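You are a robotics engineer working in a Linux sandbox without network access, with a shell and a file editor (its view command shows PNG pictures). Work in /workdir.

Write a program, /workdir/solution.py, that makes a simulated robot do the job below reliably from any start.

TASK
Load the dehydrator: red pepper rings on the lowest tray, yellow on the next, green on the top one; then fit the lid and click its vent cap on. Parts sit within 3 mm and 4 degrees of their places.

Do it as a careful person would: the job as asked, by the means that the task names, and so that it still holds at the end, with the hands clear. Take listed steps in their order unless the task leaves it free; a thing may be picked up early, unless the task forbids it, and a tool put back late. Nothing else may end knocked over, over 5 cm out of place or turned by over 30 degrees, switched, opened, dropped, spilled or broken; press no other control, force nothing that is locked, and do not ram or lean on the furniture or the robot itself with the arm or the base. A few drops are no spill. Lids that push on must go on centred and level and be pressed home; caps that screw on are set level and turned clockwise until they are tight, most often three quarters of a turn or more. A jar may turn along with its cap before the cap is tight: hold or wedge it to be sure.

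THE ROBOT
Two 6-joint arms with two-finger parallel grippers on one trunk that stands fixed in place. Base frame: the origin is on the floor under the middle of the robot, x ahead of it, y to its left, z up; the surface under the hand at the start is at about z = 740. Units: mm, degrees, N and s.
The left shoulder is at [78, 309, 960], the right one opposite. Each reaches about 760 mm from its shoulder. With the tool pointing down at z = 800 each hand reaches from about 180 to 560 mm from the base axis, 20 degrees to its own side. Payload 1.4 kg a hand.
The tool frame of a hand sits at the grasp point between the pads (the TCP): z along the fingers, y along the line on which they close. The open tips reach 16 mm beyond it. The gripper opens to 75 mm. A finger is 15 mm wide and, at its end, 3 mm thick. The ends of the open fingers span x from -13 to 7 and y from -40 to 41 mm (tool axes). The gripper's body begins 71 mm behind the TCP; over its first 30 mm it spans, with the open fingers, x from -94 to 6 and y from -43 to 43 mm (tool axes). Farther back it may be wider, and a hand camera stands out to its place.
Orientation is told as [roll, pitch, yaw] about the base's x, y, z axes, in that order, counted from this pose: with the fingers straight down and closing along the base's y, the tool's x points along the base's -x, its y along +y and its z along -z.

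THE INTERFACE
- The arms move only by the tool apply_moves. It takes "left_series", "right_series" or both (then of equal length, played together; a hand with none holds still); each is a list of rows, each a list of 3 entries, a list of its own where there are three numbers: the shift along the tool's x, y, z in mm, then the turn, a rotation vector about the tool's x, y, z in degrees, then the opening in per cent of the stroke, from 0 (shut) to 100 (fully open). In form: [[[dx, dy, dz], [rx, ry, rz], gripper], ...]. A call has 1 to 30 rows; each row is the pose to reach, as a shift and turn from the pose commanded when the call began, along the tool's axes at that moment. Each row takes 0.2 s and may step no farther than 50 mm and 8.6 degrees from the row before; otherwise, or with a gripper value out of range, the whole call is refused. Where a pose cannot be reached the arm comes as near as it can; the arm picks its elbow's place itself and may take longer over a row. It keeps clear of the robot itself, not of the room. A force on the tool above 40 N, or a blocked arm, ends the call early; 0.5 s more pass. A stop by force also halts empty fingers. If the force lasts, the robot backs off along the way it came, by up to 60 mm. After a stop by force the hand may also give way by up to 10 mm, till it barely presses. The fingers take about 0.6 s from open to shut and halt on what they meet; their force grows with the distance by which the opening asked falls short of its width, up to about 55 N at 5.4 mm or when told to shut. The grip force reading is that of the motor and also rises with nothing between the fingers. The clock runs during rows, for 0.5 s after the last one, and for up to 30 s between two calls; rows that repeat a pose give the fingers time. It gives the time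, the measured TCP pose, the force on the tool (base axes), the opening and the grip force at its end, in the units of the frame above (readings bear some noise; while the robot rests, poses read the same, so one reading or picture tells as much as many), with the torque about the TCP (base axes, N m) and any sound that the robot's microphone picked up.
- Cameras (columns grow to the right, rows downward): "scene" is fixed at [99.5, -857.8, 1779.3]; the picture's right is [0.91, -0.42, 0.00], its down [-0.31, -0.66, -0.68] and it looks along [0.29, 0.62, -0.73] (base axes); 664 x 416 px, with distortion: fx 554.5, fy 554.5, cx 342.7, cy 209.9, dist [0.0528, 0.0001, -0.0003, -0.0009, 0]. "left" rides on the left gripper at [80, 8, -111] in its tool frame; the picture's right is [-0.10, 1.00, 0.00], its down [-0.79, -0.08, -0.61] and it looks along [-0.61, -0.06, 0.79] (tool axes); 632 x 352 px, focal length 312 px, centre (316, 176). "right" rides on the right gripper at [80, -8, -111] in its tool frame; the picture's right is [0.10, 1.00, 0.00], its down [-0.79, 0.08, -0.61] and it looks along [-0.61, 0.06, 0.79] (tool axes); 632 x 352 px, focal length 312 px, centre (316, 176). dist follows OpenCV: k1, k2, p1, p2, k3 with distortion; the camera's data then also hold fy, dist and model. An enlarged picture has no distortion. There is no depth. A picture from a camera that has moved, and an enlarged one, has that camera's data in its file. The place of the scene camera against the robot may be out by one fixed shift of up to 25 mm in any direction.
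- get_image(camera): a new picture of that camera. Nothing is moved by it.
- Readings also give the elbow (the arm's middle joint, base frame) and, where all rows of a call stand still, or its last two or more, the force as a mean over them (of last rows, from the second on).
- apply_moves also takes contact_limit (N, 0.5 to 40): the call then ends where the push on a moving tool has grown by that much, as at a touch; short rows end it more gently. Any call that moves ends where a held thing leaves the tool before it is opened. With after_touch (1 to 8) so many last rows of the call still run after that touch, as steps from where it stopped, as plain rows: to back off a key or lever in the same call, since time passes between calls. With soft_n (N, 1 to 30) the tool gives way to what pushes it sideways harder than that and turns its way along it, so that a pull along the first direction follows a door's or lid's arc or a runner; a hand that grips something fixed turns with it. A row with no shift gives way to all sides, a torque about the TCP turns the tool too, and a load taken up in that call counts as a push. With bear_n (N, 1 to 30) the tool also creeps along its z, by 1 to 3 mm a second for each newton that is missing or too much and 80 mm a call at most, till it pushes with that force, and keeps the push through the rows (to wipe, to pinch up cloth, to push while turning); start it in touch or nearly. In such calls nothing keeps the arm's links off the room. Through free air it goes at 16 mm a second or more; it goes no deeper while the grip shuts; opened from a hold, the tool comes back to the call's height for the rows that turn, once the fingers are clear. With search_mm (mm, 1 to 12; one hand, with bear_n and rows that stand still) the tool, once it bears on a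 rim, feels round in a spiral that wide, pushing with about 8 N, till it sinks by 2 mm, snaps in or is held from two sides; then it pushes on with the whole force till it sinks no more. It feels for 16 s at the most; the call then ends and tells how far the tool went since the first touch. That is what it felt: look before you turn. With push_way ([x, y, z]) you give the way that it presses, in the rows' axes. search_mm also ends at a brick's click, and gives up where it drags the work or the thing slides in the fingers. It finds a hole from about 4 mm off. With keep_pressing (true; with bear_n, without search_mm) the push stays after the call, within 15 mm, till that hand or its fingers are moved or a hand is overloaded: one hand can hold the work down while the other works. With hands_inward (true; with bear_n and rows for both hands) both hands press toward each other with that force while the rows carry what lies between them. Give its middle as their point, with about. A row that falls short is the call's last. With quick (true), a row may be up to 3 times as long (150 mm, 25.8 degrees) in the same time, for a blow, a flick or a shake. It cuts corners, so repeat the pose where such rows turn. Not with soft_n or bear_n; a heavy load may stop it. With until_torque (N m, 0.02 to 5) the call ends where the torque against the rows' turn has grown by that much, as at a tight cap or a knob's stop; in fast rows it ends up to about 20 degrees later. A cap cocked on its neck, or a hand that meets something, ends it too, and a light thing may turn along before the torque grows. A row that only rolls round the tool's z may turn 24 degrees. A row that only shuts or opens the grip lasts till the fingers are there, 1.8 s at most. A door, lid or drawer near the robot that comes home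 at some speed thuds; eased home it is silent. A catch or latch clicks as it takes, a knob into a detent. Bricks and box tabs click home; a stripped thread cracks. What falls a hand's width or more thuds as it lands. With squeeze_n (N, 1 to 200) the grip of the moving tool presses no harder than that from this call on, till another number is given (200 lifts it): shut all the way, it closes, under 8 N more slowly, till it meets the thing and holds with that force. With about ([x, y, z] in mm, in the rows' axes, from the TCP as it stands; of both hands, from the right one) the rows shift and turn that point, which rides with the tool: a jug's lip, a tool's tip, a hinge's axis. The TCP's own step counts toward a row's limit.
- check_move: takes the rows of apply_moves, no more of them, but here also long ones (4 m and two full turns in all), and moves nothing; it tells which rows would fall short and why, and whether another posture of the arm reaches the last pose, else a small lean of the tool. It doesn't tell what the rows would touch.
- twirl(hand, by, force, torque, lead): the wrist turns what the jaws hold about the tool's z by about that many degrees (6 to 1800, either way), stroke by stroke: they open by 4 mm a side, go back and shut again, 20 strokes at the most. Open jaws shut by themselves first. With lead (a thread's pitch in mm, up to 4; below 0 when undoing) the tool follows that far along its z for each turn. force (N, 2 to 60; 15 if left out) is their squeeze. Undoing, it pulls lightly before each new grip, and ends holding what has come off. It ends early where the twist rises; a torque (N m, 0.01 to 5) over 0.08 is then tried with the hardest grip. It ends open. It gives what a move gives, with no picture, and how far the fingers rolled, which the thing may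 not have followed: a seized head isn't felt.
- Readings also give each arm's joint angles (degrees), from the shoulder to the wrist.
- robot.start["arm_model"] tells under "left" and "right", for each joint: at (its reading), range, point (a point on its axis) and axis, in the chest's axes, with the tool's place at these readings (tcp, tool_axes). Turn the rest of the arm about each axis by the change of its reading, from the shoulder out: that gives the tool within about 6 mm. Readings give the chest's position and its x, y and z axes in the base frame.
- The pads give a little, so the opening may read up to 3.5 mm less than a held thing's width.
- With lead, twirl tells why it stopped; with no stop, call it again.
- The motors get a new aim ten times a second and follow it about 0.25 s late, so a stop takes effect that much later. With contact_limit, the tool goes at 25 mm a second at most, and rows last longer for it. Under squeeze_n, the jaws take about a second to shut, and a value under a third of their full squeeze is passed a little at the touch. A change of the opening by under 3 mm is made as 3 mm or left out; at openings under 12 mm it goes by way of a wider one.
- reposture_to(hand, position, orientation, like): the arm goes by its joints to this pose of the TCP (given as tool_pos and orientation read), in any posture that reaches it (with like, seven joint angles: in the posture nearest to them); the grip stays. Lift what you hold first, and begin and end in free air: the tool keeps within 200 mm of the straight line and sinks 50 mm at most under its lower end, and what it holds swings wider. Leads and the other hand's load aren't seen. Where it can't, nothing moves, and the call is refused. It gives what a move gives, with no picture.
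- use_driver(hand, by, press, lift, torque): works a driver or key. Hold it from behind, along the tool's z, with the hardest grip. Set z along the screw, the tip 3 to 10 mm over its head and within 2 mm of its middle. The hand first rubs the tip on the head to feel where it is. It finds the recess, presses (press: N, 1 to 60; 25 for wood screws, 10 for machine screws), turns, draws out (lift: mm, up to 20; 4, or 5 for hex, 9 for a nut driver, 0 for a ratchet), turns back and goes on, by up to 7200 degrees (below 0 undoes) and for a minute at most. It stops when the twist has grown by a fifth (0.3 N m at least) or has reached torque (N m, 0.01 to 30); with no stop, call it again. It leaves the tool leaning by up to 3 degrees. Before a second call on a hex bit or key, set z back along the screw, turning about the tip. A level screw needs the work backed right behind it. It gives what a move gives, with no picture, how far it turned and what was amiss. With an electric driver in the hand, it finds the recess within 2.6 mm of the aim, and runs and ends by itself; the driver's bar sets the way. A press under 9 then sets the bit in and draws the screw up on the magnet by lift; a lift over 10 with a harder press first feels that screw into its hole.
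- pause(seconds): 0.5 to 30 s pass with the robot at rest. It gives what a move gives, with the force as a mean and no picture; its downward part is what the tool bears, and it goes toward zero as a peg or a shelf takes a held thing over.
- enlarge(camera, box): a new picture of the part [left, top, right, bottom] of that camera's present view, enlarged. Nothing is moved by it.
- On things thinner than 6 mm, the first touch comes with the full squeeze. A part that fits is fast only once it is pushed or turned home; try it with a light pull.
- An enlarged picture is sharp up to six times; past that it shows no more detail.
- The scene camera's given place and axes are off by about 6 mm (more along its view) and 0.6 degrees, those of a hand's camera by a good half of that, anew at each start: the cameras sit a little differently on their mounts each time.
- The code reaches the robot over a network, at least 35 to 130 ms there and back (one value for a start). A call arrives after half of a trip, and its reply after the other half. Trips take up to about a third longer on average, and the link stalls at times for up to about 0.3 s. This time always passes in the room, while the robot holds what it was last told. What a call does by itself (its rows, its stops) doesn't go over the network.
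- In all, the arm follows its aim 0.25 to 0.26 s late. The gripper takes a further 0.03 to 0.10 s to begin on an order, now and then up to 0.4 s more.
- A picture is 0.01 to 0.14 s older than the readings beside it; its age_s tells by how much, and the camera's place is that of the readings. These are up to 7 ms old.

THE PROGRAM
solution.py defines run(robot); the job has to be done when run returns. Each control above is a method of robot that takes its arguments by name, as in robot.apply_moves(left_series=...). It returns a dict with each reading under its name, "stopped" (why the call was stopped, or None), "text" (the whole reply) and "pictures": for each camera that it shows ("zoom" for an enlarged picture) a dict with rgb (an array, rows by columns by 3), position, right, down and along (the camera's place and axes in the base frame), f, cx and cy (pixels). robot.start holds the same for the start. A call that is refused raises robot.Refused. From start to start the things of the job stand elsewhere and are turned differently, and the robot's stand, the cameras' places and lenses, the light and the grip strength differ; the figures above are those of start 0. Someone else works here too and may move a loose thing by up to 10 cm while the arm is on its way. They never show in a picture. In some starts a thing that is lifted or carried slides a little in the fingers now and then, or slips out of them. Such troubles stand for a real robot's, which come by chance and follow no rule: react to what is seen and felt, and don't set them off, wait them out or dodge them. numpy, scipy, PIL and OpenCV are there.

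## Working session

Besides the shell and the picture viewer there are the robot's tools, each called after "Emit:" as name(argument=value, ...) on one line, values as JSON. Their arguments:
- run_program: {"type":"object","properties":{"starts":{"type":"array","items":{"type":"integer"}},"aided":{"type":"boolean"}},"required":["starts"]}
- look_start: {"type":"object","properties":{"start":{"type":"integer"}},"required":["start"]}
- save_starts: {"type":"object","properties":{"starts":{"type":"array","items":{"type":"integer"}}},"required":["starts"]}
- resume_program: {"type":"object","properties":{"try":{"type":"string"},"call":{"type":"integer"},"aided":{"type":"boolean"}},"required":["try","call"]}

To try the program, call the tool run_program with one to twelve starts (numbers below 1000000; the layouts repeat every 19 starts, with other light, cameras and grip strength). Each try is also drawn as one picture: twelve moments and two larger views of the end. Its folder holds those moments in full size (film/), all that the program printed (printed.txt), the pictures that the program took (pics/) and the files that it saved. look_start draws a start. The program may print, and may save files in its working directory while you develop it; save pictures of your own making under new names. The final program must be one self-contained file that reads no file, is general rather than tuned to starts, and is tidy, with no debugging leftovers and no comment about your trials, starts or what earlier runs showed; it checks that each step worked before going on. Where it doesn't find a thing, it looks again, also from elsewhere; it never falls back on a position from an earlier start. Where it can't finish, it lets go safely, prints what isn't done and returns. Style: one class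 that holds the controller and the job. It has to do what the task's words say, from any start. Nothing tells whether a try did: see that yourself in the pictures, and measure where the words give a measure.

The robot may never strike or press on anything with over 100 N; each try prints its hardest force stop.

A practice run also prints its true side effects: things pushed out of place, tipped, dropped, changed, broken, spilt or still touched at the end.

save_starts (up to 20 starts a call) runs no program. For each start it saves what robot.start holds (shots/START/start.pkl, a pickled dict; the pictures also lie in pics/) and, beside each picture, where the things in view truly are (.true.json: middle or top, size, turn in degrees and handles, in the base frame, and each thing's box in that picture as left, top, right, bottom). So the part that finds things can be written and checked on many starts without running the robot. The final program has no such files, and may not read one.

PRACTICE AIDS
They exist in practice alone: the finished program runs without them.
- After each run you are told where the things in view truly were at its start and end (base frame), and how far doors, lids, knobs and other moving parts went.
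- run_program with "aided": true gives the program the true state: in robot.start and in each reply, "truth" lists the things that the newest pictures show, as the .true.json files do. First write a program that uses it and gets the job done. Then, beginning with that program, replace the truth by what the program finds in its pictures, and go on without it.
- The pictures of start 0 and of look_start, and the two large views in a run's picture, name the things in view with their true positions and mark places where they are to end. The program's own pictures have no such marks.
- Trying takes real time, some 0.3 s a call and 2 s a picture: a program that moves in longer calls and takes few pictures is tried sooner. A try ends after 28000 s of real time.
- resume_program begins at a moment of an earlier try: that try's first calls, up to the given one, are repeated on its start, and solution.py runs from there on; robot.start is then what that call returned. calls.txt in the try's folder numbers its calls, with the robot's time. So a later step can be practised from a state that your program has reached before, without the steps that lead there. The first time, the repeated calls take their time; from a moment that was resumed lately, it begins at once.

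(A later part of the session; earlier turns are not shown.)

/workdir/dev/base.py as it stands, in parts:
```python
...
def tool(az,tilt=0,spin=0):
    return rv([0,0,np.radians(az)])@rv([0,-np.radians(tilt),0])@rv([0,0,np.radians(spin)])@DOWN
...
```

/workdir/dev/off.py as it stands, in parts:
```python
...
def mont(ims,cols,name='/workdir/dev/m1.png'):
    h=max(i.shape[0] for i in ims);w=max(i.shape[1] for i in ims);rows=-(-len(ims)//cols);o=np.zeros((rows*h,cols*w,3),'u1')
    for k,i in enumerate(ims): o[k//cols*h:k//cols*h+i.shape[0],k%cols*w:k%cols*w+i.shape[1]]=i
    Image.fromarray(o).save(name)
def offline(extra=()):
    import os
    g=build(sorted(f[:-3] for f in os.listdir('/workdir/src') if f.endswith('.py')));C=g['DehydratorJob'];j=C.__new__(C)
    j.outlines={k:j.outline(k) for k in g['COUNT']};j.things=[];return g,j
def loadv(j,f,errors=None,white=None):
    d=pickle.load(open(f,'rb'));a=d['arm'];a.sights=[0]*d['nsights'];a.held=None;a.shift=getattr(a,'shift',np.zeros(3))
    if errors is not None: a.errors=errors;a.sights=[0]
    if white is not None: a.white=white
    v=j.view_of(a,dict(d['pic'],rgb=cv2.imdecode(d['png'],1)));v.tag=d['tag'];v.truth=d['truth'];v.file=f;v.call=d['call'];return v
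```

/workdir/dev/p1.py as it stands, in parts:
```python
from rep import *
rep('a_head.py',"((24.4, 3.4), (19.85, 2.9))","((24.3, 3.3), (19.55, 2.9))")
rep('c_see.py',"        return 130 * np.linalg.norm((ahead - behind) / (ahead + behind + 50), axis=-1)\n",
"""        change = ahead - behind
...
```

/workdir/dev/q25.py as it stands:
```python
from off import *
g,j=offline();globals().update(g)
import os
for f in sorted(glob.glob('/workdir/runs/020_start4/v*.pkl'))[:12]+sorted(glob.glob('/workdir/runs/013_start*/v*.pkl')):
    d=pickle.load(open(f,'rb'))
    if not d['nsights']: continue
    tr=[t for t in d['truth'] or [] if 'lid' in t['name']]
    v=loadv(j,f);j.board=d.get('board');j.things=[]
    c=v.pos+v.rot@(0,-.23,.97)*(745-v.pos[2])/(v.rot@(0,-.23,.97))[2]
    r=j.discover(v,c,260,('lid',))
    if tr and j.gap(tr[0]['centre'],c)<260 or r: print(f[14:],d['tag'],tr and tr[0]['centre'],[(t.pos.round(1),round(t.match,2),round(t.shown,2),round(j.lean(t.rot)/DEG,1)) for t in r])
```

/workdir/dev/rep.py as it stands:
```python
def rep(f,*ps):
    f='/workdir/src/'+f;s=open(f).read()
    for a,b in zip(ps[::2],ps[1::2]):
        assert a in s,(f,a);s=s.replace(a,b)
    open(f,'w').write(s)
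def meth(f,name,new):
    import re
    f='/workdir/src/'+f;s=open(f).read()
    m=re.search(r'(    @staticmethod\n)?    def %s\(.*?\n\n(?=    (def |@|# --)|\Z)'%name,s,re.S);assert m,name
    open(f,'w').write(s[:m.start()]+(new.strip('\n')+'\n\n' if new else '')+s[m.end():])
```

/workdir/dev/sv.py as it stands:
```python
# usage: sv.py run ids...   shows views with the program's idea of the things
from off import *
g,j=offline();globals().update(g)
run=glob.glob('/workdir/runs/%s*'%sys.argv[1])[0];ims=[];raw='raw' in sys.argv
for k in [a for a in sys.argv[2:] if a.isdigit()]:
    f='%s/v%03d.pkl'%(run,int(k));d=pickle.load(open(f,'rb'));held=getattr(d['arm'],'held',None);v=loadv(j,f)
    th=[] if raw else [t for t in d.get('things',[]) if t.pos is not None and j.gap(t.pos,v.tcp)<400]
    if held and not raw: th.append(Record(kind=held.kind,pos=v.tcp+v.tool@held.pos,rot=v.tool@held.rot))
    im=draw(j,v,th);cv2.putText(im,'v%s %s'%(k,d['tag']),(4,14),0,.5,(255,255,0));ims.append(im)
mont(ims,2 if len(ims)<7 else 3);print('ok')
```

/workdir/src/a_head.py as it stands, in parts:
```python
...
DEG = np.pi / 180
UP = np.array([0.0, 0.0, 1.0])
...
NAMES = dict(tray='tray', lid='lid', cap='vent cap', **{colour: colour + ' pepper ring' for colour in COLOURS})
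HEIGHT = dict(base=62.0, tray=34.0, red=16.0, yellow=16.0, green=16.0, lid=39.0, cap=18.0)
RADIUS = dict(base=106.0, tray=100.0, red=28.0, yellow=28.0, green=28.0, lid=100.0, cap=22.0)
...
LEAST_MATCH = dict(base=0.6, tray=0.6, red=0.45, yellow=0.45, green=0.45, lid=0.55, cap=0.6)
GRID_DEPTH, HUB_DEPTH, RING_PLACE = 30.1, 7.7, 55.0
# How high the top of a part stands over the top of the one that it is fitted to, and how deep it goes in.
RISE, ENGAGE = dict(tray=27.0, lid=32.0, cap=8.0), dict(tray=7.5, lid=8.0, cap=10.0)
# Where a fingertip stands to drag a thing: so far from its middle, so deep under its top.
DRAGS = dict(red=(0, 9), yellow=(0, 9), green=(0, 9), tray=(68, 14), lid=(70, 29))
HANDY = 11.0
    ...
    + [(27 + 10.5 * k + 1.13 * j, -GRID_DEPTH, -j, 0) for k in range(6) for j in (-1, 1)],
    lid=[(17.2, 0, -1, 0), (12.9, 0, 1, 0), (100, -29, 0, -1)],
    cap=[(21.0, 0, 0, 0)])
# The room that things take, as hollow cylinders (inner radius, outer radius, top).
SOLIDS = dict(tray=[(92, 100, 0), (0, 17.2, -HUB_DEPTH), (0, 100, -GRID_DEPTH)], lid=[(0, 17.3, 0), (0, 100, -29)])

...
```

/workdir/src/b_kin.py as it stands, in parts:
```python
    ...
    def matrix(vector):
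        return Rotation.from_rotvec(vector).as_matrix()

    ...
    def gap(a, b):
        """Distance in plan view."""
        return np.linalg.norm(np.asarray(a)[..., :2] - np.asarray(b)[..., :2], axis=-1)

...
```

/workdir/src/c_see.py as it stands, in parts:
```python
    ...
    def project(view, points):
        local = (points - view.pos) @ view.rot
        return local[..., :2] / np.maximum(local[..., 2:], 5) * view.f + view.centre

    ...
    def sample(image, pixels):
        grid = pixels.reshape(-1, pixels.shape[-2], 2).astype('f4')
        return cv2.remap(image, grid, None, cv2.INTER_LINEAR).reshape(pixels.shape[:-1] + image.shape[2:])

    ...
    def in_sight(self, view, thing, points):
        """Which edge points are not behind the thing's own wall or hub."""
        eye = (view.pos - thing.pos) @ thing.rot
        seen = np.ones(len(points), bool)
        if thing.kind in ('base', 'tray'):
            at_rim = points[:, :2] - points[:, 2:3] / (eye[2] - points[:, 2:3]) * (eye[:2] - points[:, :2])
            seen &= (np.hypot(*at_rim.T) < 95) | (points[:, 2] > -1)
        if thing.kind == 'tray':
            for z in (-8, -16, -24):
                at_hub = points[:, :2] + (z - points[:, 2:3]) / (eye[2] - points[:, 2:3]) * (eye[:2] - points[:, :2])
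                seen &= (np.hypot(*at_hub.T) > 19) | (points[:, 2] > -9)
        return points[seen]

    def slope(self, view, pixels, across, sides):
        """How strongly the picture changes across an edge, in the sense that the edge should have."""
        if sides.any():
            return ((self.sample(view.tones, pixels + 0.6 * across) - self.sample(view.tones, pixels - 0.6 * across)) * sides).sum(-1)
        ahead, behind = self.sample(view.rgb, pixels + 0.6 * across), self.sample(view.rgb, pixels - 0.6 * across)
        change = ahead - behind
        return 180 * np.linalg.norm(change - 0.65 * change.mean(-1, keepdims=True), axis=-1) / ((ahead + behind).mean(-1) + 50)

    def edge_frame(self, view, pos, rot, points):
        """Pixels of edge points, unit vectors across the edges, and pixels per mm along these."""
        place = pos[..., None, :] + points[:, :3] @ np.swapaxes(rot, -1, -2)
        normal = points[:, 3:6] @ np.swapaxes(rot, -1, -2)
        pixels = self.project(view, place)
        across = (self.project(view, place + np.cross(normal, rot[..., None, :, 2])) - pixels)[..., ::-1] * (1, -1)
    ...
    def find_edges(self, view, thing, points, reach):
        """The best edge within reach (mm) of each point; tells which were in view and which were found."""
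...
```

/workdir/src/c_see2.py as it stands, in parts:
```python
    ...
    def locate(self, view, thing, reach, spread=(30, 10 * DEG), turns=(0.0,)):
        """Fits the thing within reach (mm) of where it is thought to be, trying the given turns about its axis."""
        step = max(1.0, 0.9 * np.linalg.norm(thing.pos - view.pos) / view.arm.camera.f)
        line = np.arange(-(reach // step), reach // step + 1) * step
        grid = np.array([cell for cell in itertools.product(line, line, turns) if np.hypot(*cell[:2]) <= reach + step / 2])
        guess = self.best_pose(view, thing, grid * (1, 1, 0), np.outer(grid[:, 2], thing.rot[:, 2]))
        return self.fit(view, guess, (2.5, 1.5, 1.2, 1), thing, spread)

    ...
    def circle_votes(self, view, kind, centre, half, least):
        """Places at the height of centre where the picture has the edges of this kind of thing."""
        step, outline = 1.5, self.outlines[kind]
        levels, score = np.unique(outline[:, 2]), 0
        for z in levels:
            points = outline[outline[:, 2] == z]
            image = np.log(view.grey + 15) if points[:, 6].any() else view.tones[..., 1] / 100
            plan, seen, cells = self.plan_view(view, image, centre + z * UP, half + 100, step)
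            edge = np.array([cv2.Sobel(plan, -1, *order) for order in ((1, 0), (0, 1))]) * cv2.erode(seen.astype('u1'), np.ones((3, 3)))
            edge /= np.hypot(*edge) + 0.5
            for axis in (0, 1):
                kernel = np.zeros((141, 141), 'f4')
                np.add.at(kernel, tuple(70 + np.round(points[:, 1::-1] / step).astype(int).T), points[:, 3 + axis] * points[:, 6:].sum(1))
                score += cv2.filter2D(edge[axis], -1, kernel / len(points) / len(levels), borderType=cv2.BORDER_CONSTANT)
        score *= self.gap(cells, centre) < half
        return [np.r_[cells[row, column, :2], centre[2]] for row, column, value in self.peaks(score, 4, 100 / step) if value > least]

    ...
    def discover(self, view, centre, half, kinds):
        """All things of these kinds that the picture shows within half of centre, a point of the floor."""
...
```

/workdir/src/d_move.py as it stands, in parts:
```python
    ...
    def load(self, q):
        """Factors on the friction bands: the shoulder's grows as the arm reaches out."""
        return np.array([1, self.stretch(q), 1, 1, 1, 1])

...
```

```bash
cd /workdir && cut -c1-170 runs/021_start4/log.txt | head -150
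```

```text
>check_rings 798 green
   refit v1 tray [456.1 263.2 883. ] yaw -52.7 lean 0.2 d [0.  0.4 0.5] m 0.87 s 0.39  | true [450. 263. 883.] 37.0 0
   refit v1 green [415.2 226.  868.8] yaw -4.0 lean 0.2 d [ 0.3  0.5 -0. ] m 0.81 s 1.00  | true [409. 226. 869.] 86.0 0
   refit v1 green [496.8 300.2 868.9] yaw -3.7 lean 0.4 d [-0.4  0.9  0. ] m 0.90 s 0.63  | true [491. 300. 869.] 85.0 0
   refit v1 green [419.6 304.5 868.8] yaw -3.3 lean 0.2 d [-0.   0.3 -0. ] m 0.81 s 1.00  | true [413. 304. 869.] 87.0 0
   refit v1 green [490.3 223.3 868.8] yaw -5.7 lean 0.0 d [-0.1  0.8 -0. ] m 0.85 s 0.98  | true [484. 223. 869.] 175.0 0
>in_place 800 green [415.2 226.  868.8] yaw -4.0 lean 0.2 green [414.3 227.4 868.9] yaw 175.5 lean 0.0
   refit v2 tray [455.7 263.5 882.8] yaw -53.0 lean 0.2 d [-0.4  0.4 -0.1] m 0.88 s 0.37  | true [450. 263. 883.] 37.0 0
   refit v3 green [414.7 226.1 868.7] yaw -3.7 lean 0.0 d [-0.  -0.3  0. ] m 0.69 s 1.00  | true [409. 226. 869.] 86.0 0
>in_place 803 green [496.4 300.5 868.7] yaw -3.7 lean 0.4 green [497.5 299.2 868.7] yaw 175.5 lean 0.0
   refit v4 tray [456.4 263.6 882.8] yaw -52.1 lean 0.1 d [ 0.7  0.1 -0. ] m 0.85 s 0.33  | true [450. 263. 883.] 37.0 0
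   refit v5 green [497.3 300.3 868.7] yaw -4.8 lean 0.0 d [ 0.2 -0.3  0. ] m 0.62 s 1.00  | true [491. 300. 869.] 85.0 0
>in_place 806 green [419.8 305.  868.7] yaw -3.3 lean 0.2 green [420.6 305.5 868.7] yaw 175.5 lean 0.0
   refit v6 tray [456.3 262.9 882.3] yaw -52.6 lean 0.2 d [-0.1 -0.7 -0.5] m 0.88 s 0.42  | true [450. 263. 883.] 37.0 0
   refit v7 green [419.8 304.1 868.2] yaw -3.7 lean 0.0 d [ 0.  -0.2 -0. ] m 0.65 s 1.00  | true [413. 304. 869.] 87.0 0
>in_place 809 green [490.5 223.1 868.2] yaw -5.7 lean 0.0 green [492.  221.1 868.2] yaw 175.5 lean 0.0
   refit v8 tray [455.5 263.3 882.8] yaw -52.5 lean 0.0 d [-0.7  0.4  0.6] m 0.88 s 0.31  | true [450. 263. 883.] 37.0 0
   refit v9 green [490.  223.3 868.7] yaw -4.5 lean 0.0 d [ 0.3 -0.2  0. ] m 0.63 s 1.00  | true [484. 223. 869.] 175.0 0
<check_rings empty 0
>add_part 812 lid
   refit v10 tray [456.2 262.8 882.7] yaw -52.7 lean 0.1 d [ 0.7 -0.5 -0.1] m 0.89 s 0.39  | true [450. 263. 883.] 37.0 0
>relay 814 lid [ 639.9 -133.2  777. ] yaw -0.0 lean 0.6
>inspect 814 right lid [ 639.9 -133.2  777. ] yaw -0.0 lean 0.6
>take 817 right lid [ 635.7 -133.8  776. ] yaw 0.0 lean 0.5 cost 3.5 tilt 30
   refit v12 lid [ 636.1 -132.1  775.4] yaw -0.0 lean 0.6 d [ 0.4  1.7 -0.6] m 0.89 s 0.76  
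   refit v13 lid [ 636.2 -130.9  775.4] yaw -0.0 lean 0.7 d [0.1 1.2 0. ] m 0.75 s 0.77  
   settle 1 moves [-0.4 -0.4 -0.5] [ 0.1  0.1 -0. ]
   grip 824 0 -> 34.0 26.0
   refit v14 lid [ 632.  -132.6  807.8] yaw 0.0 lean 0.8 d [-0.3 -0.8 -1.2] m 0.74 s 0.66  
>set_down 826 right lid [350. -15. 789.] yaw -47.4 lean 0.0
   refit v15 lid [346.4 -19.  821.8] yaw 22.5 lean 1.6 d [0.5 0.5 0.1] m 0.67 s 0.67  
   grip 831 46.0 -> 46.1 0.0
>inspect 832 left lid [352.  -12.8 788.6] yaw 22.8 lean 0.6
>rehearse 835 cost 0.1 tilt 0
   refit v17 tray [455.2 262.2 882.7] yaw -52.1 lean 0.0 d [-1.  -0.5 -0. ] m 0.87 s 0.34  | true [450. 263. 883.] 37.0 0
   refit v18 tray [456.  263.7 882.5] yaw -52.6 lean 0.0 d [ 0.8  1.5 -0.2] m 0.88 s 0.36  | true [450. 263. 883.] 37.0 0
>take 840 left lid [349.7 -17.5 790. ] yaw -0.0 lean 1.0 cost 0.1 tilt 0
   refit v19 lid [350.  -16.8 790.5] yaw -0.0 lean 1.1 d [0.3 0.6 0.5] m 0.67 s 0.72  | true [345.  -16.  788.5] 100.0 0
   refit v20 lid [349.1 -19.1 790.6] yaw -0.0 lean 1.2 d [-0.9 -2.3  0.1] m 0.64 s 0.71  | true [345.  -16.  788.5] 100.0 0
   settle 1 moves [ 0.9 -0.1 -0.1] [-0.3 -0.5 -0. ]
   grip 847 0 -> 34.4 26.4
   refit v21 lid [346.2 -15.5 825.6] yaw -0.0 lean 0.7 d [-0.   0.8 -0.5] m 0.58 s 0.56  | true [342.  -14.  824.5] 100.0 1
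   refit v22 lid [456.5 265.  953.4] yaw 45.4 lean 0.1 d [ 1.3 -1.1  0.4] m 0.46 s 0.56 FAIL 
   refit v22 lid [456.5 265.  953.4] yaw 45.4 lean 9.9 d [ 8.4 -0.1  0.5] m 0.41 s 0.59 FAIL 
   refit v22 lid [456.5 265.  953.4] yaw 45.5 lean 10.1 d [-11.2   0.7  -1.1] m 0.26 s 0.57 FAIL 
   refit v22 lid [456.5 265.  953.4] yaw 45.3 lean 19.9 d [ 8.5 -0.4  1.8] m 0.23 s 0.61 FAIL 
   refit v22 lid [456.5 265.  953.4] yaw 45.5 lean 20.0 d [ 3.5 -0.9  0.5] m 0.17 s 0.52 FAIL 
   refit v22 lid [456.5 265.  953.4] yaw 45.3 lean 31.9 d [-8.9  0.2  0.3] m 0.25 s 0.59 FAIL 
   refit v22 lid [456.5 265.  953.4] yaw 45.6 lean 32.0 d [ 3.5 -0.9  0.6] m 0.18 s 0.54 FAIL 
>set_aside 851 left
>set_down 851 left lid [350. -15. 789.] yaw -47.4 lean 0.0
   refit v23 lid [349.1 -20.  836.9] yaw 2.3 lean 1.2 d [-0.4  0.3  0.1] m 0.58 s 0.56  | true [344.  -20.  835.5] 102.0 0
   grip 856 46.4 -> 46.3 0.0
   refit v24 tray [456.2 263.2 882.7] yaw -52.9 lean 0.1 d [ 0.3 -0.5  0.2] m 0.89 s 0.40  | true [450. 263. 883.] 37.0 0
>inspect 859 left lid [350.3 -16.2 790.8] yaw 2.6 lean 0.6
>rehearse 861 cost 0.1 tilt 0
   refit v26 tray [455.4 263.1 882.6] yaw -52.0 lean 0.1 d [-0.8 -0.2 -0.1] m 0.86 s 0.34  | true [450. 263. 883.] 37.0 0
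   refit v27 tray [455.4 262.9 882.4] yaw -52.6 lean 0.2 d [-0.  -0.2 -0.2] m 0.86 s 0.35  | true [450. 263. 883.] 37.0 0
>take 866 left lid [352.3 -14.2 789.7] yaw 0.0 lean 1.1 cost 0.1 tilt 0
   refit v28 lid [352.5 -14.4 790.5] yaw -0.0 lean 1.1 d [ 0.1 -0.2  0.8] m 0.71 s 0.71  | true [348.  -13.  788.5] 102.0 0
   refit v29 lid [351.8 -16.7 790.6] yaw -0.0 lean 1.0 d [-0.6 -2.3  0.2] m 0.63 s 0.71  | true [348.  -13.  788.5] 102.0 0
   settle 0 moves [-0.4  1.1 -0.5] [0.1 0.1 0.1]
   grip 872 0 -> 34.6 26.9
   refit v30 lid [350.3 -15.5 827.3] yaw -0.0 lean 0.4 d [-0.6  0.4  0.2] m 0.60 s 0.56  | true [347.  -13.  825.5] 102.0 1
   refit v31 lid [456.3 263.8 953.3] yaw 45.4 lean 0.3 d [ 0.4 -0.5  0.4] m 0.44 s 0.56 FAIL 
   refit v31 lid [462.5 263.6 954.1] yaw 45.3 lean 3.0 d [ 6.3 -0.1  0.8] m 0.50 s 0.60  
   refit v31 lid [456.3 263.8 953.3] yaw 45.4 lean 10.1 d [-12.    1.7  -1.1] m 0.32 s 0.54 FAIL 
   refit v31 lid [456.3 263.8 953.3] yaw 45.2 lean 19.9 d [7.7 0.1 2.1] m 0.23 s 0.61 FAIL 
   refit v31 lid [456.3 263.8 953.3] yaw 45.5 lean 20.1 d [2.9 0.1 0.8] m 0.19 s 0.54 FAIL 
   refit v31 lid [456.3 263.8 953.3] yaw 45.1 lean 31.9 d [-7.5  1.1 -2.2] m 0.27 s 0.60 FAIL 
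   refit v31 lid [456.3 263.8 953.3] yaw 45.6 lean 32.1 d [3.  0.3 0.4] m 0.12 s 0.56 FAIL 
>seat 876 left lid [455.4 262.9 914.4] yaw 45.5 lean 0.0
   settle 5 moves [-0.6  0.1  0.4] [-0.1  0.3  0.8]
   refit v32 lid [456.8 262.2 918.3] yaw 46.1 lean 0.7 d [ 0.1 -0.3 -0.3] m 0.42 s 0.59 FAIL 
   refit v32 lid [456.8 262.2 918.3] yaw 46.0 lean 9.4 d [ 0.5 -0.1 -0.5] m 0.43 s 0.59 FAIL 
   refit v32 lid [456.8 262.2 918.3] yaw 46.2 lean 10.6 d [-6.2  2.9  1.5] m 0.18 s 0.55 FAIL 
   refit v32 lid [456.8 262.2 918.3] yaw 45.9 lean 19.4 d [ 3.8 -0.2 -0.1] m 0.23 s 0.64 FAIL 
   refit v32 lid [456.8 262.2 918.3] yaw 46.3 lean 20.6 d [-5.3  3.1 -0.1] m 0.22 s 0.55 FAIL 
   refit v32 lid [456.8 262.2 918.3] yaw 45.8 lean 31.4 d [ 6.3 -1.3  0. ] m 0.24 s 0.69 FAIL 
   refit v32 lid [456.8 262.2 918.3] yaw 46.4 lean 32.6 d [-5.9  2.7  0.7] m 0.13 s 0.53 FAIL 
<seat FAILED
>set_aside 884 left
>set_down 884 left lid [350. -15. 789.] yaw -47.4 lean 0.0
   refit v33 lid [348.9 -17.4 823.2] yaw 3.1 lean 0.4 d [-4.1  4.6  1.2] m 0.32 s 0.56 FAIL | true [338.  -11.  820.5] 105.0 5
   refit v33 lid [348.2 -17.5 822.2] yaw 3.0 lean 7.2 d [-0.7 -0.1 -1. ] m 0.58 s 0.59  | true [338.  -11.  820.5] 105.0 5
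   grip 889 46.4 -> 46.4 0.1
   refit v34 tray [456.3 262.3 882.3] yaw -52.7 lean 0.1 d [ 0.9 -0.6 -0.1] m 0.87 s 0.40  | true [450. 263. 883.] 37.0 0
>inspect 892 left lid [352.9 -19.1 791.7] yaw 3.0 lean 1.1
>rehearse 894 cost 0.1 tilt 0
   refit v36 tray [455.1 262.4 882.6] yaw -52.2 lean 0.0 d [-1.2  0.   0.3] m 0.88 s 0.34  | true [450. 263. 883.] 37.0 0
   refit v37 tray [455.6 262.7 882.5] yaw -52.6 lean 0.1 d [ 0.5  0.3 -0.1] m 0.84 s 0.34  | true [450. 263. 883.] 37.0 0
>take 899 left lid [351.2 -13.2 790.3] yaw -0.0 lean 1.2 cost 0.1 tilt 0
   refit v38 lid [351.4 -12.2 790.6] yaw -0.0 lean 1.2 d [0.2 1.  0.3] m 0.72 s 0.72  | true [346.  -11.  788.5] 105.0 0
   refit v39 lid [350.1 -14.  790.4] yaw -0.0 lean 1.0 d [-1.3 -1.8 -0.2] m 0.66 s 0.71  | true [346.  -11.  788.5] 105.0 0
   settle 0 moves [-1.3 -0.6 -1.1] [0.1 0.3 0.1]
   grip 905 0 -> 34.6 26.5
   refit v40 lid [347.3 -13.  829.6] yaw -0.0 lean 0.6 d [-1.3 -0.7  0.8] m 0.54 s 0.57  | true [343.  -11.  828.5] 105.0 1
   refit v41 lid [463.  262.7 952.2] yaw 45.6 lean 2.4 d [ 5.9 -0.1  1. ] m 0.49 s 0.58  
   refit v41 lid [457.1 262.8 951.2] yaw 45.5 lean 10.0 d [ 8.2 -0.6  0.3] m 0.39 s 0.59 FAIL 
   refit v41 lid [457.1 262.8 951.2] yaw 45.6 lean 10.0 d [ 2.6 -0.7  2.7] m 0.15 s 0.56 FAIL 
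   refit v41 lid [457.1 262.8 951.2] yaw 45.5 lean 20.0 d [ 8.7 -0.6  1.3] m 0.25 s 0.61 FAIL 
   refit v41 lid [457.1 262.8 951.2] yaw 45.6 lean 20.0 d [3.4 0.1 0.3] m 0.16 s 0.53 FAIL 
   refit v41 lid [457.1 262.8 951.2] yaw 45.4 lean 32.0 d [-8.9  4.  -0.2] m 0.26 s 0.60 FAIL 
   refit v41 lid [457.1 262.8 951.2] yaw 45.7 lean 32.0 d [ 0.1 -3.6 -0.8] m 0.15 s 0.55 FAIL 
>seat 909 left lid [455.6 262.7 914.5] yaw 45.5 lean 0.0
   settle 2 moves [-0.4  0.1  0.4] [-0.   0.3 -0.8]
   refit v42 lid [452.1 263.  920.3] yaw 44.7 lean 1.9 d [-1.7  0.3 -0.8] m 0.58 s 0.57  
   settle 1 moves [0.4 0.  0.3] [-0.1  0.  -0.8]
   refit v43 lid [457.6 264.2 915.2] yaw 44.8 lean 0.8 d [-0.2  0.6  0.1] m 0.60 s 0.57  
   grip 920 46.6 -> 46.6 0.0
   refit v44 lid [455.3 263.4 914.7] yaw 44.8 lean 0.4 d [-2.3 -0.8 -0.4] m 0.64 s 0.71  
CHECKPOINT lid call 922 time 1450.7
```

```bash
cd /workdir/dev && python3 sv.py 021 20 21 22 32 43 44
```

```text
ok
```

View /workdir/dev/m1.png

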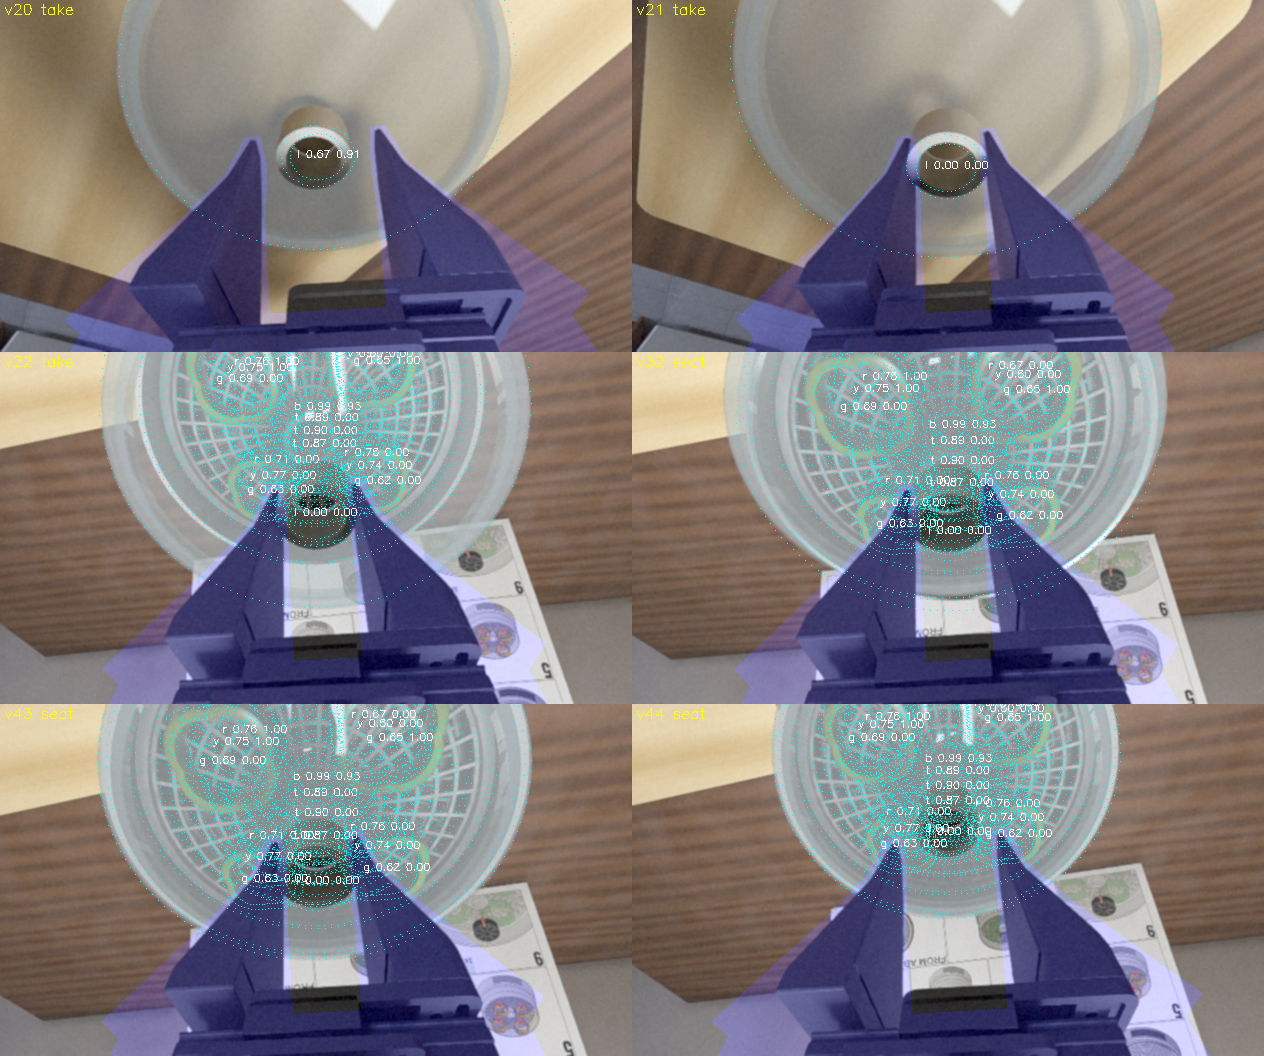

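```bash
cd /workdir/dev && cat > q28.py <<'E'
from off import *
g,j=offline();globals().update(g)
ims=[]
for k in (20,21,22,32,43,44):
    f='/workdir/runs/021_start4/v%03d.pkl'%k;v=loadv(j,f)
    c=v.rgb[80:230,250:390];ims.append(cv2.resize(np.clip(255*(c/255)**.55,0,255).astype('u1'),None,fx=3,fy=3,interpolation=cv2.INTER_CUBIC))
mont(ims,3)
E
python3 q28.py
```

```text
(no output)
```

View /workdir/dev/m1.png

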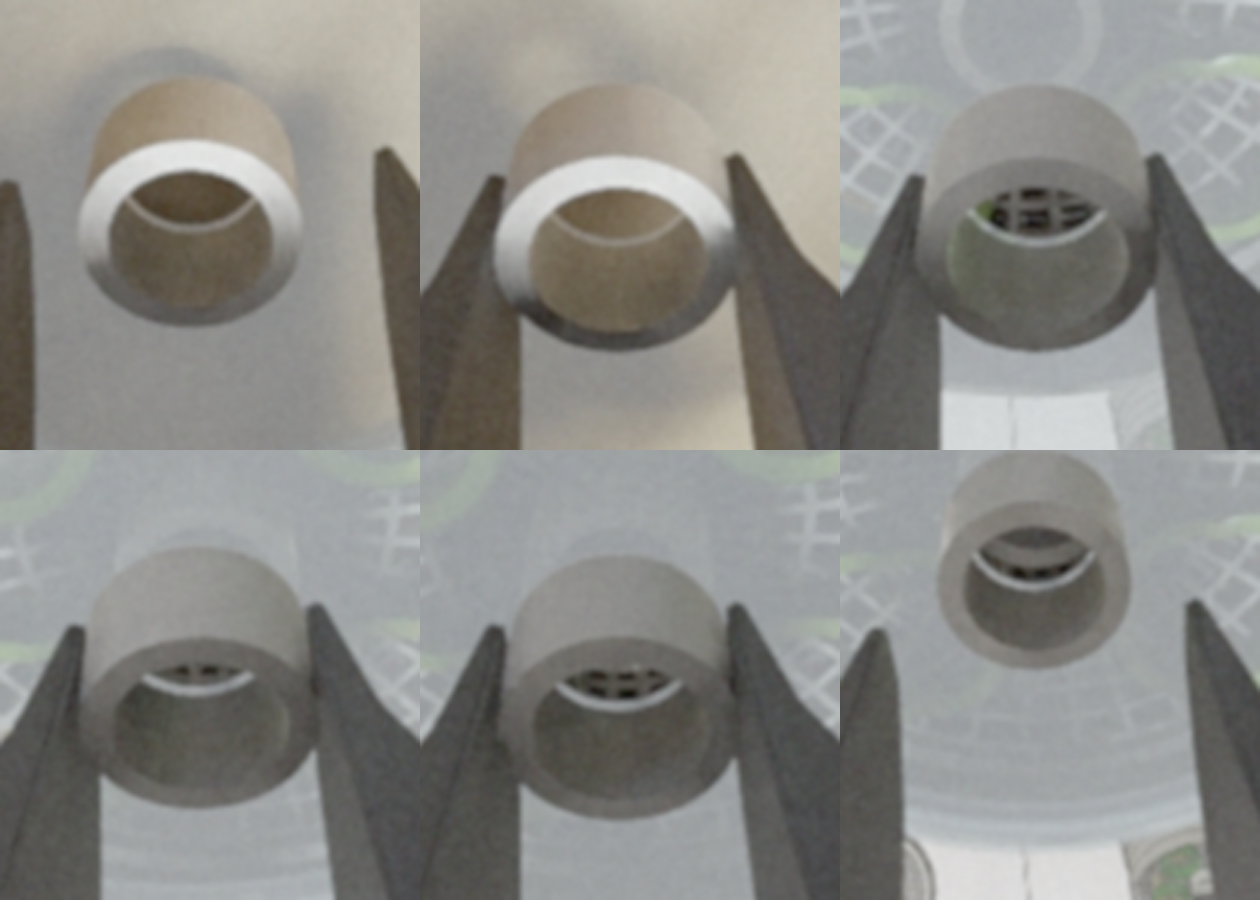

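```bash
cd /workdir/dev && python3 - <<'E'
from rep import *
rep('a_head.py',"lid=[(17.2, 0, -1, 0), (12.9, 0, 1, 0), (100, -29, 0, -1)],","lid=[(17.2, 0, 0, 0), (12.9, 0, 0, 0), (17.2, -29, 0, 0), (100, -29, 0, -1)],")
meth('c_see.py','slope','''
    def slope(self, view, pixels, across, sides):
        """How strongly the picture changes across an edge, in the sense that the edge should have."""
        signed, slope = sides.any(-1), 0
        if signed.any():
            slope = ((self.sample(view.tones, pixels + 0.6 * across) - self.sample(view.tones, pixels - 0.6 * across)) * sides).sum(-1)
        if signed.all():
            return slope
        ahead, behind = self.sample(view.rgb, pixels + 0.6 * across), self.sample(view.rgb, pixels - 0.6 * across)
        change = ahead - behind
        either = 180 * np.linalg.norm(change - 0.65 * change.mean(-1, keepdims=True), axis=-1) / ((ahead + behind).mean(-1) + 50)
        return np.where(signed, slope, either)
''')
rep('c_see.py',"""                seen &= (np.hypot(*at_hub.T) > 19) | (points[:, 2] > -9)
""","""                seen &= (np.hypot(*at_hub.T) > 19) | (points[:, 2] > -9)
        if thing.kind == 'lid':
            seen &= (points[:, 2] > -1) | (np.hypot(*points[:, :2].T) > 50) | (points[:, 3:5] @ eye[:2] > 25)
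""")
rep('c_see2.py',"step, outline = 1.5, self.outlines[kind]\n","step, outline = 1.5, self.outlines[kind][self.outlines[kind][:, 6:].any(1)]\n")
E
cat > q29.py <<'E'
from off import *
g,j=offline();globals().update(g)
for k in (12,13,14,15,19,20,21,22,23,30,31,32,33,41,42,43,44):
    f='/workdir/runs/021_start4/v%03d.pkl'%k;d=pickle.load(open(f,'rb'));h=d['arm'].held;v=loadv(j,f)
    t=Record(kind='lid',pos=v.tcp+v.tool@h.pos,rot=v.tool@h.rot) if h else [t for t in d['things'] if t.kind=='lid'][0]
    r=j.locate(v,t,6,(5,6*DEG));tr=[x for x in d['truth'] or [] if 'lid' in x['name']]
    print(k,r.pos.round(1),(r.pos-t.pos).round(1),'lean',(r.rot[:2,2]/DEG).round(1),'m %.2f s %.2f'%(r.match,r.shown),'inhand',((r.pos-v.tcp)@v.tool).round(1),tr and (tr[0]['centre'],tr[0]['tilt']))
E
python3 q29.py; python3 q25.py 2>&1 | sed 's/np.float64//g;s/array//g'
```

```text
12 [ 636.1 -132.   775.4] [ 0.4  1.8 -0.5] lean [-0.5  0.3] m 0.75 s 0.77 inhand [13.   4.9 35.6] []
13 [ 636.2 -130.9  775.4] [ 0.1  1.2 -0. ] lean [-0.7  0.3] m 0.76 s 0.79 inhand [ 2.9  3.3 16.5] []
14 [ 632.  -132.6  807.8] [-0.3 -0.8 -1.1] lean [0.5 0.6] m 0.71 s 0.68 inhand [-1.3  0.1  4.6] []
15 [346.4 -19.  821.8] [0.5 0.5 0.1] lean [1.2 1.1] m 0.64 s 0.69 inhand [-2.   0.1  4.8] []
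19 [350.2 -16.9 790.5] [0.5 0.5 0.5] lean [0.6 0.9] m 0.70 s 0.74 inhand [-1.2  2.7 40.7] ([345.0, -16.0, 769.0], 0)
20 [349.3 -19.3 790.5] [-0.7 -2.5  0.1] lean [0.6 0.9] m 0.72 s 0.74 inhand [-3.2 -1.7 11.3] ([345.0, -16.0, 769.0], 0)
21 [346.5 -15.6 825.7] [ 0.4  0.6 -0.4] lean [ 1. -0.] m 0.66 s 0.59 inhand [ 0.9 -0.5  0.2] ([342.0, -14.0, 805.0], 1)
22 [458.1 265.1 953.7] [1.7 0.1 0.4] lean [0.1 0.2] m 0.72 s 0.59 inhand [-0.4 -0.4 -0. ] []
23 [349.6 -20.  836.9] [0.1 0.3 0.1] lean [-0.2  1. ] m 0.68 s 0.59 inhand [ 1.4 -0.4  0.2] ([344.0, -20.0, 816.0], 0)
30 [350.8 -15.6 827.3] [-0.1  0.3  0.3] lean [0.6 0.2] m 0.64 s 0.60 inhand [-1.1 -0.5 -0.5] ([347.0, -13.0, 806.0], 1)
31 [457.5 264.4 953.8] [1.2 0.6 0.5] lean [-0.2  0.1] m 0.71 s 0.58 inhand [-1.9 -0.1 -0.9] []
32 [453.  262.8 917.2] [-3.9  0.6 -1. ] lean [3.3 0.7] m 0.66 s 0.60 inhand [-3.1 -0.1 -0.5] []
33 [345.9 -13.8 822.9] [-3.   3.6 -0.2] lean [-0.   0.5] m 0.20 s 0.60 inhand [-2.3 -0.1 -1.2] ([338.0, -11.0, 801.0], 5)
41 [458.5 263.2 951.6] [1.4 0.4 0.4] lean [-0.3  0.2] m 0.76 s 0.58 inhand [-2.7  0.  -1.9] []
42 [449.7 263.2 920. ] [-4.1  0.4 -1.1] lean [0.4 0.4] m 0.70 s 0.59 inhand [-3.2 -0.1 -1.6] []
43 [455.3 263.9 914.8] [-2.5  0.3 -0.3] lean [-0.5  0.1] m 0.72 s 0.60 inhand [-3.   0.  -1.7] []
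44 [455.2 263.3 914.8] [-2.4 -0.8 -0.4] lean [-0.5  0. ] m 0.76 s 0.74 inhand [-2.6 -0.9 40.2] []
020_start4/v007.pkl inspect [] [(([345.5, -20.9, 790.3]), (0.77), (0.92), (0.9))]
020_start4/v008.pkl inspect [] [(([345. , -22.1, 788.2]), (0.7), (0.95), (0.3))]
013_start0/v019.pkl  [] [(([ 738. , -213.4,  778.1]), (0.68), (0.93), (1.1))]
013_start0/v020.pkl  [] [(([ 738.1, -216.8,  781.1]), (0.65), (0.9), (1.2))]
013_start0/v042.pkl  [] [(([ 737.7, -220. ,  778. ]), (0.66), (0.87), (0.9))]
013_start4/v023.pkl  [] [(([ 637.3, -125.9,  778.5]), (0.74), (0.87), (0.9))]
013_start6/v022.pkl  [695.0, 13.0, 759.0] [(([703.3,   9.8, 776.7]), (0.8), (0.95), (1.0))]
013_start6/v023.pkl  [695.0, 13.0, 759.0] []
013_start6/v037.pkl  [695.0, 13.0, 759.0] [(([703.4,  10.8, 780.1]), (0.75), (0.8), (1.3))]
013_start6/v038.pkl  [695.0, 13.0, 759.0] [(([704.2,   9.2, 775. ]), (0.73), (0.96), (1.3))]
013_start8/v019.pkl  [] [(([694.9, -88.6, 777.6]), (0.69), (0.87), (0.9))]
```

```bash
cd /workdir/dev && cat > q30.py <<'E'
from off import *
g,j=offline();globals().update(g)
from scipy.optimize import least_squares
data=[]
for k in (11,12,13,14,16,19,20,21,22,23,25,28,29,30,31,43,44):
    f='/workdir/runs/021_start4/v%03d.pkl'%k;d=pickle.load(open(f,'rb'));h=d['arm'].held;v=loadv(j,f)
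    t=Record(kind='lid',pos=v.tcp+v.tool@h.pos,rot=v.tool@h.rot) if h else [t for t in d['things'] if t.kind=='lid'][0]
    r=j.locate(v,t,8,(5,6*DEG));P=j.in_sight(v,r,j.outlines['lid']);found,across,seen,good=j.find_edges(v,r,P,2.0)
    eye=(v.pos-r.pos)@r.rot
    cls=np.where(P[:,2]>-1,np.where(np.hypot(P[:,0],P[:,1])>15,0,1),np.where(np.hypot(P[:,0],P[:,1])<50,2,np.where(((eye[:2]-P[:,:2])*P[:,3:5]).sum(1)>0,4,3)))
    data.append((v,r,P[good],found[good],across[good],cls[good]))
def res(x,full=False):
    R=np.r_[x[:3],100,x[3]];Z=np.r_[0,0,x[4:7]];o=[]
    for i,(v,r,P,found,across,cls) in enumerate(data):
        p=x[7+5*i:12+5*i];L=P[:,3:6]*R[cls][:,None]+Z[cls][:,None]*UP
        m=((j.project(v,r.pos+p[:3]+L@(j.matrix([p[3],p[4],0])@r.rot).T)-found)*across).sum(1);o.append(m)
        if full: print(i,p[:3].round(1),(r.pos+p[:3]).round(1),[ (int((cls==c).sum()),round(float((abs(m[cls==c])<.7).mean()),2)) if (cls==c).any() else 0 for c in range(5)])
    return np.r_[np.concatenate(o),x[3]-100]
x0=np.r_[17.2,12.9,17.2,100,-29,-29,-29,np.zeros(5*len(data))]
s=least_squares(res,x0,loss='cauchy',f_scale=.4,x_scale=np.r_[np.ones(7),np.tile([1,1,1,.01,.01],len(data))]);print(s.x[:7]);res(s.x,True)
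E
python3 q30.py
```

```text
[ 17.8   12.85  16.81 100.19 -24.47 -27.57 -32.57]
0 [ 1.6  0.7 -1.3] [ 637.2 -133.2  774.2] [(40, 1.0), (40, 0.75), (7, 0.14), (78, 1.0), (23, 1.0)]
1 [ 1.7  0.7 -1.2] [ 637.8 -131.3  774.2] [(31, 0.94), (40, 1.0), 0, (71, 1.0), 0]
2 [ 1.8  0.8 -1. ] [ 638.  -130.1  774.4] [(39, 0.9), (40, 1.0), (2, 0.0), (74, 0.95), 0]
3 [ 1.9  0.7 -1. ] [ 633.8 -131.9  806.8] [(21, 0.71), (30, 1.0), 0, (76, 0.93), 0]
4 [ 1.  -0.4 -1.6] [350.4 -18.3 788.1] [(40, 1.0), (40, 0.85), (11, 0.91), (79, 0.92), (21, 0.95)]
5 [ 0.2 -0.4 -1.3] [350.4 -17.3 789.2] [(40, 0.9), (39, 1.0), (16, 0.88), (64, 0.91), 0]
6 [ 0.3 -0.5 -1.3] [349.6 -19.8 789.3] [(39, 0.92), (40, 0.88), (15, 0.87), (63, 0.9), 0]
7 [ 0.4 -0.6 -1.3] [346.9 -16.2 824.3] [(19, 0.95), (28, 0.46), (13, 0.92), (58, 0.79), 0]
8 [ 1.  -0.3 -1.3] [459.2 264.9 952.4] [(19, 0.68), (27, 0.67), (7, 1.0), (58, 0.79), 0]
9 [ 0.4 -0.7 -1.3] [350.  -20.7 835.6] [(20, 0.95), (28, 0.46), (4, 0.75), (57, 0.75), 0]
10 [ 1.  -0.4 -1.8] [353.2 -14.9 787.9] [(40, 0.97), (40, 0.82), (11, 0.73), (73, 0.82), (20, 0.85)]
11 [ 0.2 -0.4 -1.4] [352.8 -15.  789.2] [(40, 1.0), (40, 1.0), (15, 0.87), (62, 0.95), 0]
12 [ 0.3 -0.5 -1.3] [352.2 -17.3 789.3] [(38, 0.87), (40, 0.82), (16, 0.81), (60, 0.88), 0]
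13 [ 0.4 -0.6 -1.4] [351.2 -16.2 825.9] [(20, 1.0), (29, 0.59), (9, 1.0), (59, 0.86), 0]
14 [ 1.  -0.3 -1.2] [458.5 264.2 952.5] [(19, 0.47), (28, 0.75), (7, 0.86), (53, 0.83), 0]
15 [ 1.3 -0.2 -1.2] [456.6 263.7 913.6] [(20, 0.65), (29, 0.69), (11, 0.45), (59, 0.88), 0]
16 [ 0.9 -0.1 -1.4] [456.1 263.2 913.4] [(39, 0.95), (40, 0.95), (15, 0.87), (60, 0.83), 0]
```

```bash
cd /workdir/dev && python3 - <<'E'
from rep import *
rep('a_head.py',"lid=[(17.2, 0, 0, 0), (12.9, 0, 0, 0), (17.2, -29, 0, 0), (100, -29, 0, -1)],","lid=[(17.8, 0, 0, 0), (12.85, 0, 0, 0), (16.9, -24.7, 0, 0), (100.2, -PLATE_DEPTH, 0, -1), (100.2, -32.5, 0, -1)],",
"GRID_DEPTH, HUB_DEPTH, RING_PLACE = 30.1, 7.7, 55.0","GRID_DEPTH, HUB_DEPTH, PLATE_DEPTH, RING_PLACE = 30.1, 7.7, 27.6, 55.0","lid=(70, 29))","lid=(70, PLATE_DEPTH))",
"lid=[(0, 17.3, 0), (0, 100, -29)]","lid=[(0, 17.8, 0), (0, 100, -PLATE_DEPTH)]","lid=32.0","lid=31.0","lid=39.0","lid=38.5")
rep('c_see.py',"""            seen &= (points[:, 2] > -1) | (np.hypot(*points[:, :2].T) > 50) | (points[:, 3:5] @ eye[:2] > 25)
""","""            facing = ((eye - points[:, :3]) * points[:, 3:6]).sum(1) > 8
            seen &= (points[:, 2] > -1) | (facing != (points[:, 2] == -PLATE_DEPTH))
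""")
E
python3 q29.py | cut -c1-120; cat > q31.py <<'E'
from off import *
g,j=offline();globals().update(g)
L={'020_start4':None,'013_start0':(738,-217),'013_start4':(637,-130),'013_start6':(703,10),'013_start8':(698,-90)}
pk=j.peaks
for run,p in L.items():
  for f in sorted(glob.glob('/workdir/runs/%s/v*.pkl'%run))[:45]:
    d=pickle.load(open(f,'rb'))
    if not d['nsights'] or d['arm'].held: continue
    v=loadv(j,f);j.board=d.get('board');j.things=[]
    q=p or ((636,-134) if int(f[-7:-4])<5 else (346,-20))
    c=v.pos+v.rot@(0,-.23,.97)*(745-v.pos[2])/(v.rot@(0,-.23,.97))[2]
    if j.gap(c,q)>250: continue
    vals=[]
    def spy(*a):
        for r in pk(*a): vals.append(r[2]);yield r
    j.peaks=spy;vs=j.circle_votes(v,'lid',c+38.5*UP,260,0);j.peaks=pk
    r=j.discover(v,c,260,('lid',))
    print(f[14:],[(round(float(x),2),int(j.gap(w,q))) for x,w in zip(vals,vs)][:3],[(t.pos.round(1).tolist(),round(float(t.match),2),round(float(t.shown),2)) for t in r])
E
python3 q31.py
```

```text
12 [ 638.1 -131.1  774. ] [ 2.4  2.7 -2. ] lean [0.1 0.6] m 0.84 s 0.78 inhand [11.9  5.1 37.9] []
13 [ 638.2 -130.   774.3] [ 2.1  2.1 -1.1] lean [0.  0.6] m 0.87 s 0.79 inhand [ 1.6  3.5 18.5] []
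14 [ 633.5 -133.7  807.3] [ 1.2 -1.9 -1.6] lean [1.6 0.7] m 0.55 s 0.69 inhand [-2.1 -1.4  5.5] []
15 [347.8 -17.7 820.8] [ 1.9  1.8 -0.9] lean [1.9 1.7] m 0.80 s 0.68 inhand [-3.2  0.1  6.6] []
19 [350.5 -17.5 788.9] [ 0.9 -0.1 -1.1] lean [0.7 0.6] m 0.86 s 0.74 inhand [-1.9  2.5 42.3] ([345.0, -16.0, 769.0], 0)
20 [349.7 -20.  789. ] [-0.2 -3.2 -1.5] lean [0.8 0.6] m 0.84 s 0.74 inhand [-4.1 -1.8 12.9] ([345.0, -16.0, 769.0], 0)
21 [347.1 -16.4 824.1] [ 0.9 -0.2 -2. ] lean [ 1.2 -0.3] m 0.72 s 0.59 inhand [-0.1 -0.5  1.8] ([342.0, -14.0, 805.0], 1
22 [459.4 265.  952.2] [ 2.9 -0.  -1.2] lean [0.7 0.1] m 0.70 s 0.59 inhand [-1.7 -0.4  1.5] []
23 [350.3 -20.9 835.4] [ 0.8 -0.6 -1.4] lean [0.  0.7] m 0.69 s 0.59 inhand [ 0.3 -0.5  1.8] ([344.0, -20.0, 816.0], 0)
30 [351.3 -16.4 825.7] [ 0.5 -0.5 -1.3] lean [ 0.8 -0. ] m 0.79 s 0.60 inhand [-2.1 -0.6  1.1] ([347.0, -13.0, 806.0], 1
31 [458.8 264.3 952.2] [ 2.5  0.5 -1.1] lean [0.4 0.1] m 0.65 s 0.59 inhand [-3.2 -0.   0.7] []
32 [454.  263.3 917.8] [-2.8  1.2 -0.5] lean [-1.4 -0.2] m 0.21 s 0.58 inhand [-4.1  0.5 -1. ] []
33 [345.4 -13.8 822.5] [-3.5  3.6 -0.7] lean [ 1.6 -0.9] m 0.28 s 0.60 inhand [-2.  -0.5 -0.8] ([338.0, -11.0, 801.0], 5
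41 [459.8 263.2 950. ] [ 2.7  0.3 -1.2] lean [0.3 0.2] m 0.69 s 0.59 inhand [-4.1  0.1 -0.3] []
42 [451.2 262.9 918.5] [-2.6  0.2 -2.5] lean [1.3 0.3] m 0.72 s 0.60 inhand [-4.6 -0.2 -0.1] []
43 [456.8 263.8 913.3] [-1.   0.2 -1.7] lean [ 0.1 -0. ] m 0.71 s 0.59 inhand [-4.4 -0.  -0.2] []
44 [456.2 263.2 913.1] [-1.4 -1.  -2.1] lean [ 0.  -0.1] m 0.86 s 0.74 inhand [-3.6 -0.9 41.9] []
020_start4/v002.pkl [(0.37, 2), (0.08, 271), (0.06, 283)] []
020_start4/v003.pkl [(0.17, 17), (0.08, 262), (0.05, 286)] []
020_start4/v004.pkl [(0.13, 21), (0.06, 233), (0.05, 261)] []
020_start4/v007.pkl [(0.46, 4), (0.06, 116), (0.06, 187)] [([346.4, -21.6, 788.3], 0.9, 0.92)]
020_start4/v008.pkl [(0.48, 3), (0.06, 110), (0.05, 188)] [([346.8, -22.6, 786.5], 0.77, 0.95)]
020_start4/v012.pkl [(0.26, 1), (0.1, 290), (0.08, 384)] []
020_start4/v013.pkl [(0.37, 8), (0.06, 106), (0.06, 114)] []
020_start4/v024.pkl [(0.2, 3), (0.08, 365), (0.07, 95)] []
020_start4/v025.pkl [(0.42, 4), (0.06, 308), (0.06, 207)] [([348.6, -15.1, 785.9], 0.64, 0.79)]
013_start0/v019.pkl [(0.47, 3), (0.09, 305), (0.05, 100)] [([741.0, -212.5, 776.6], 0.77, 0.93)]
013_start0/v022.pkl [(0.31, 3), (0.11, 469), (0.07, 329)] []
013_start0/v036.pkl [(0.17, 6), (0.12, 445), (0.11, 322)] []
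013_start0/v042.pkl [(0.35, 7), (0.08, 144), (0.07, 123)] []
013_start4/v019.pkl [(0.35, 11), (0.1, 314), (0.06, 346)] []
013_start4/v020.pkl [(0.36, 8), (0.09, 374), (0.09, 308)] []
013_start4/v022.pkl [(0.31, 7), (0.11, 271), (0.07, 305)] []
013_start4/v023.pkl [(0.43, 7), (0.11, 282), (0.09, 209)] [([640.5, -126.1, 776.5], 0.9, 0.87)]
013_start6/v022.pkl [(0.4, 4), (0.11, 231), (0.08, 259)] [([706.3, 11.5, 775.1], 0.92, 0.95)]
013_start6/v023.pkl [(0.38, 3), (0.12, 166), (0.1, 282)] []
013_start6/v037.pkl [(0.34, 4), (0.12, 164), (0.09, 269)] []
013_start6/v038.pkl [(0.33, 14), (0.09, 214), (0.08, 292)] []
013_start8/v019.pkl [(0.41, 6), (0.1, 348), (0.07, 378)] [([697.6, -86.2, 776.0], 0.77, 0.87)]
013_start8/v022.pkl [(0.35, 3), (0.1, 259), (0.07, 315)] []
013_start8/v023.pkl [(0.32, 6), (0.11, 362), (0.1, 436)] []
```

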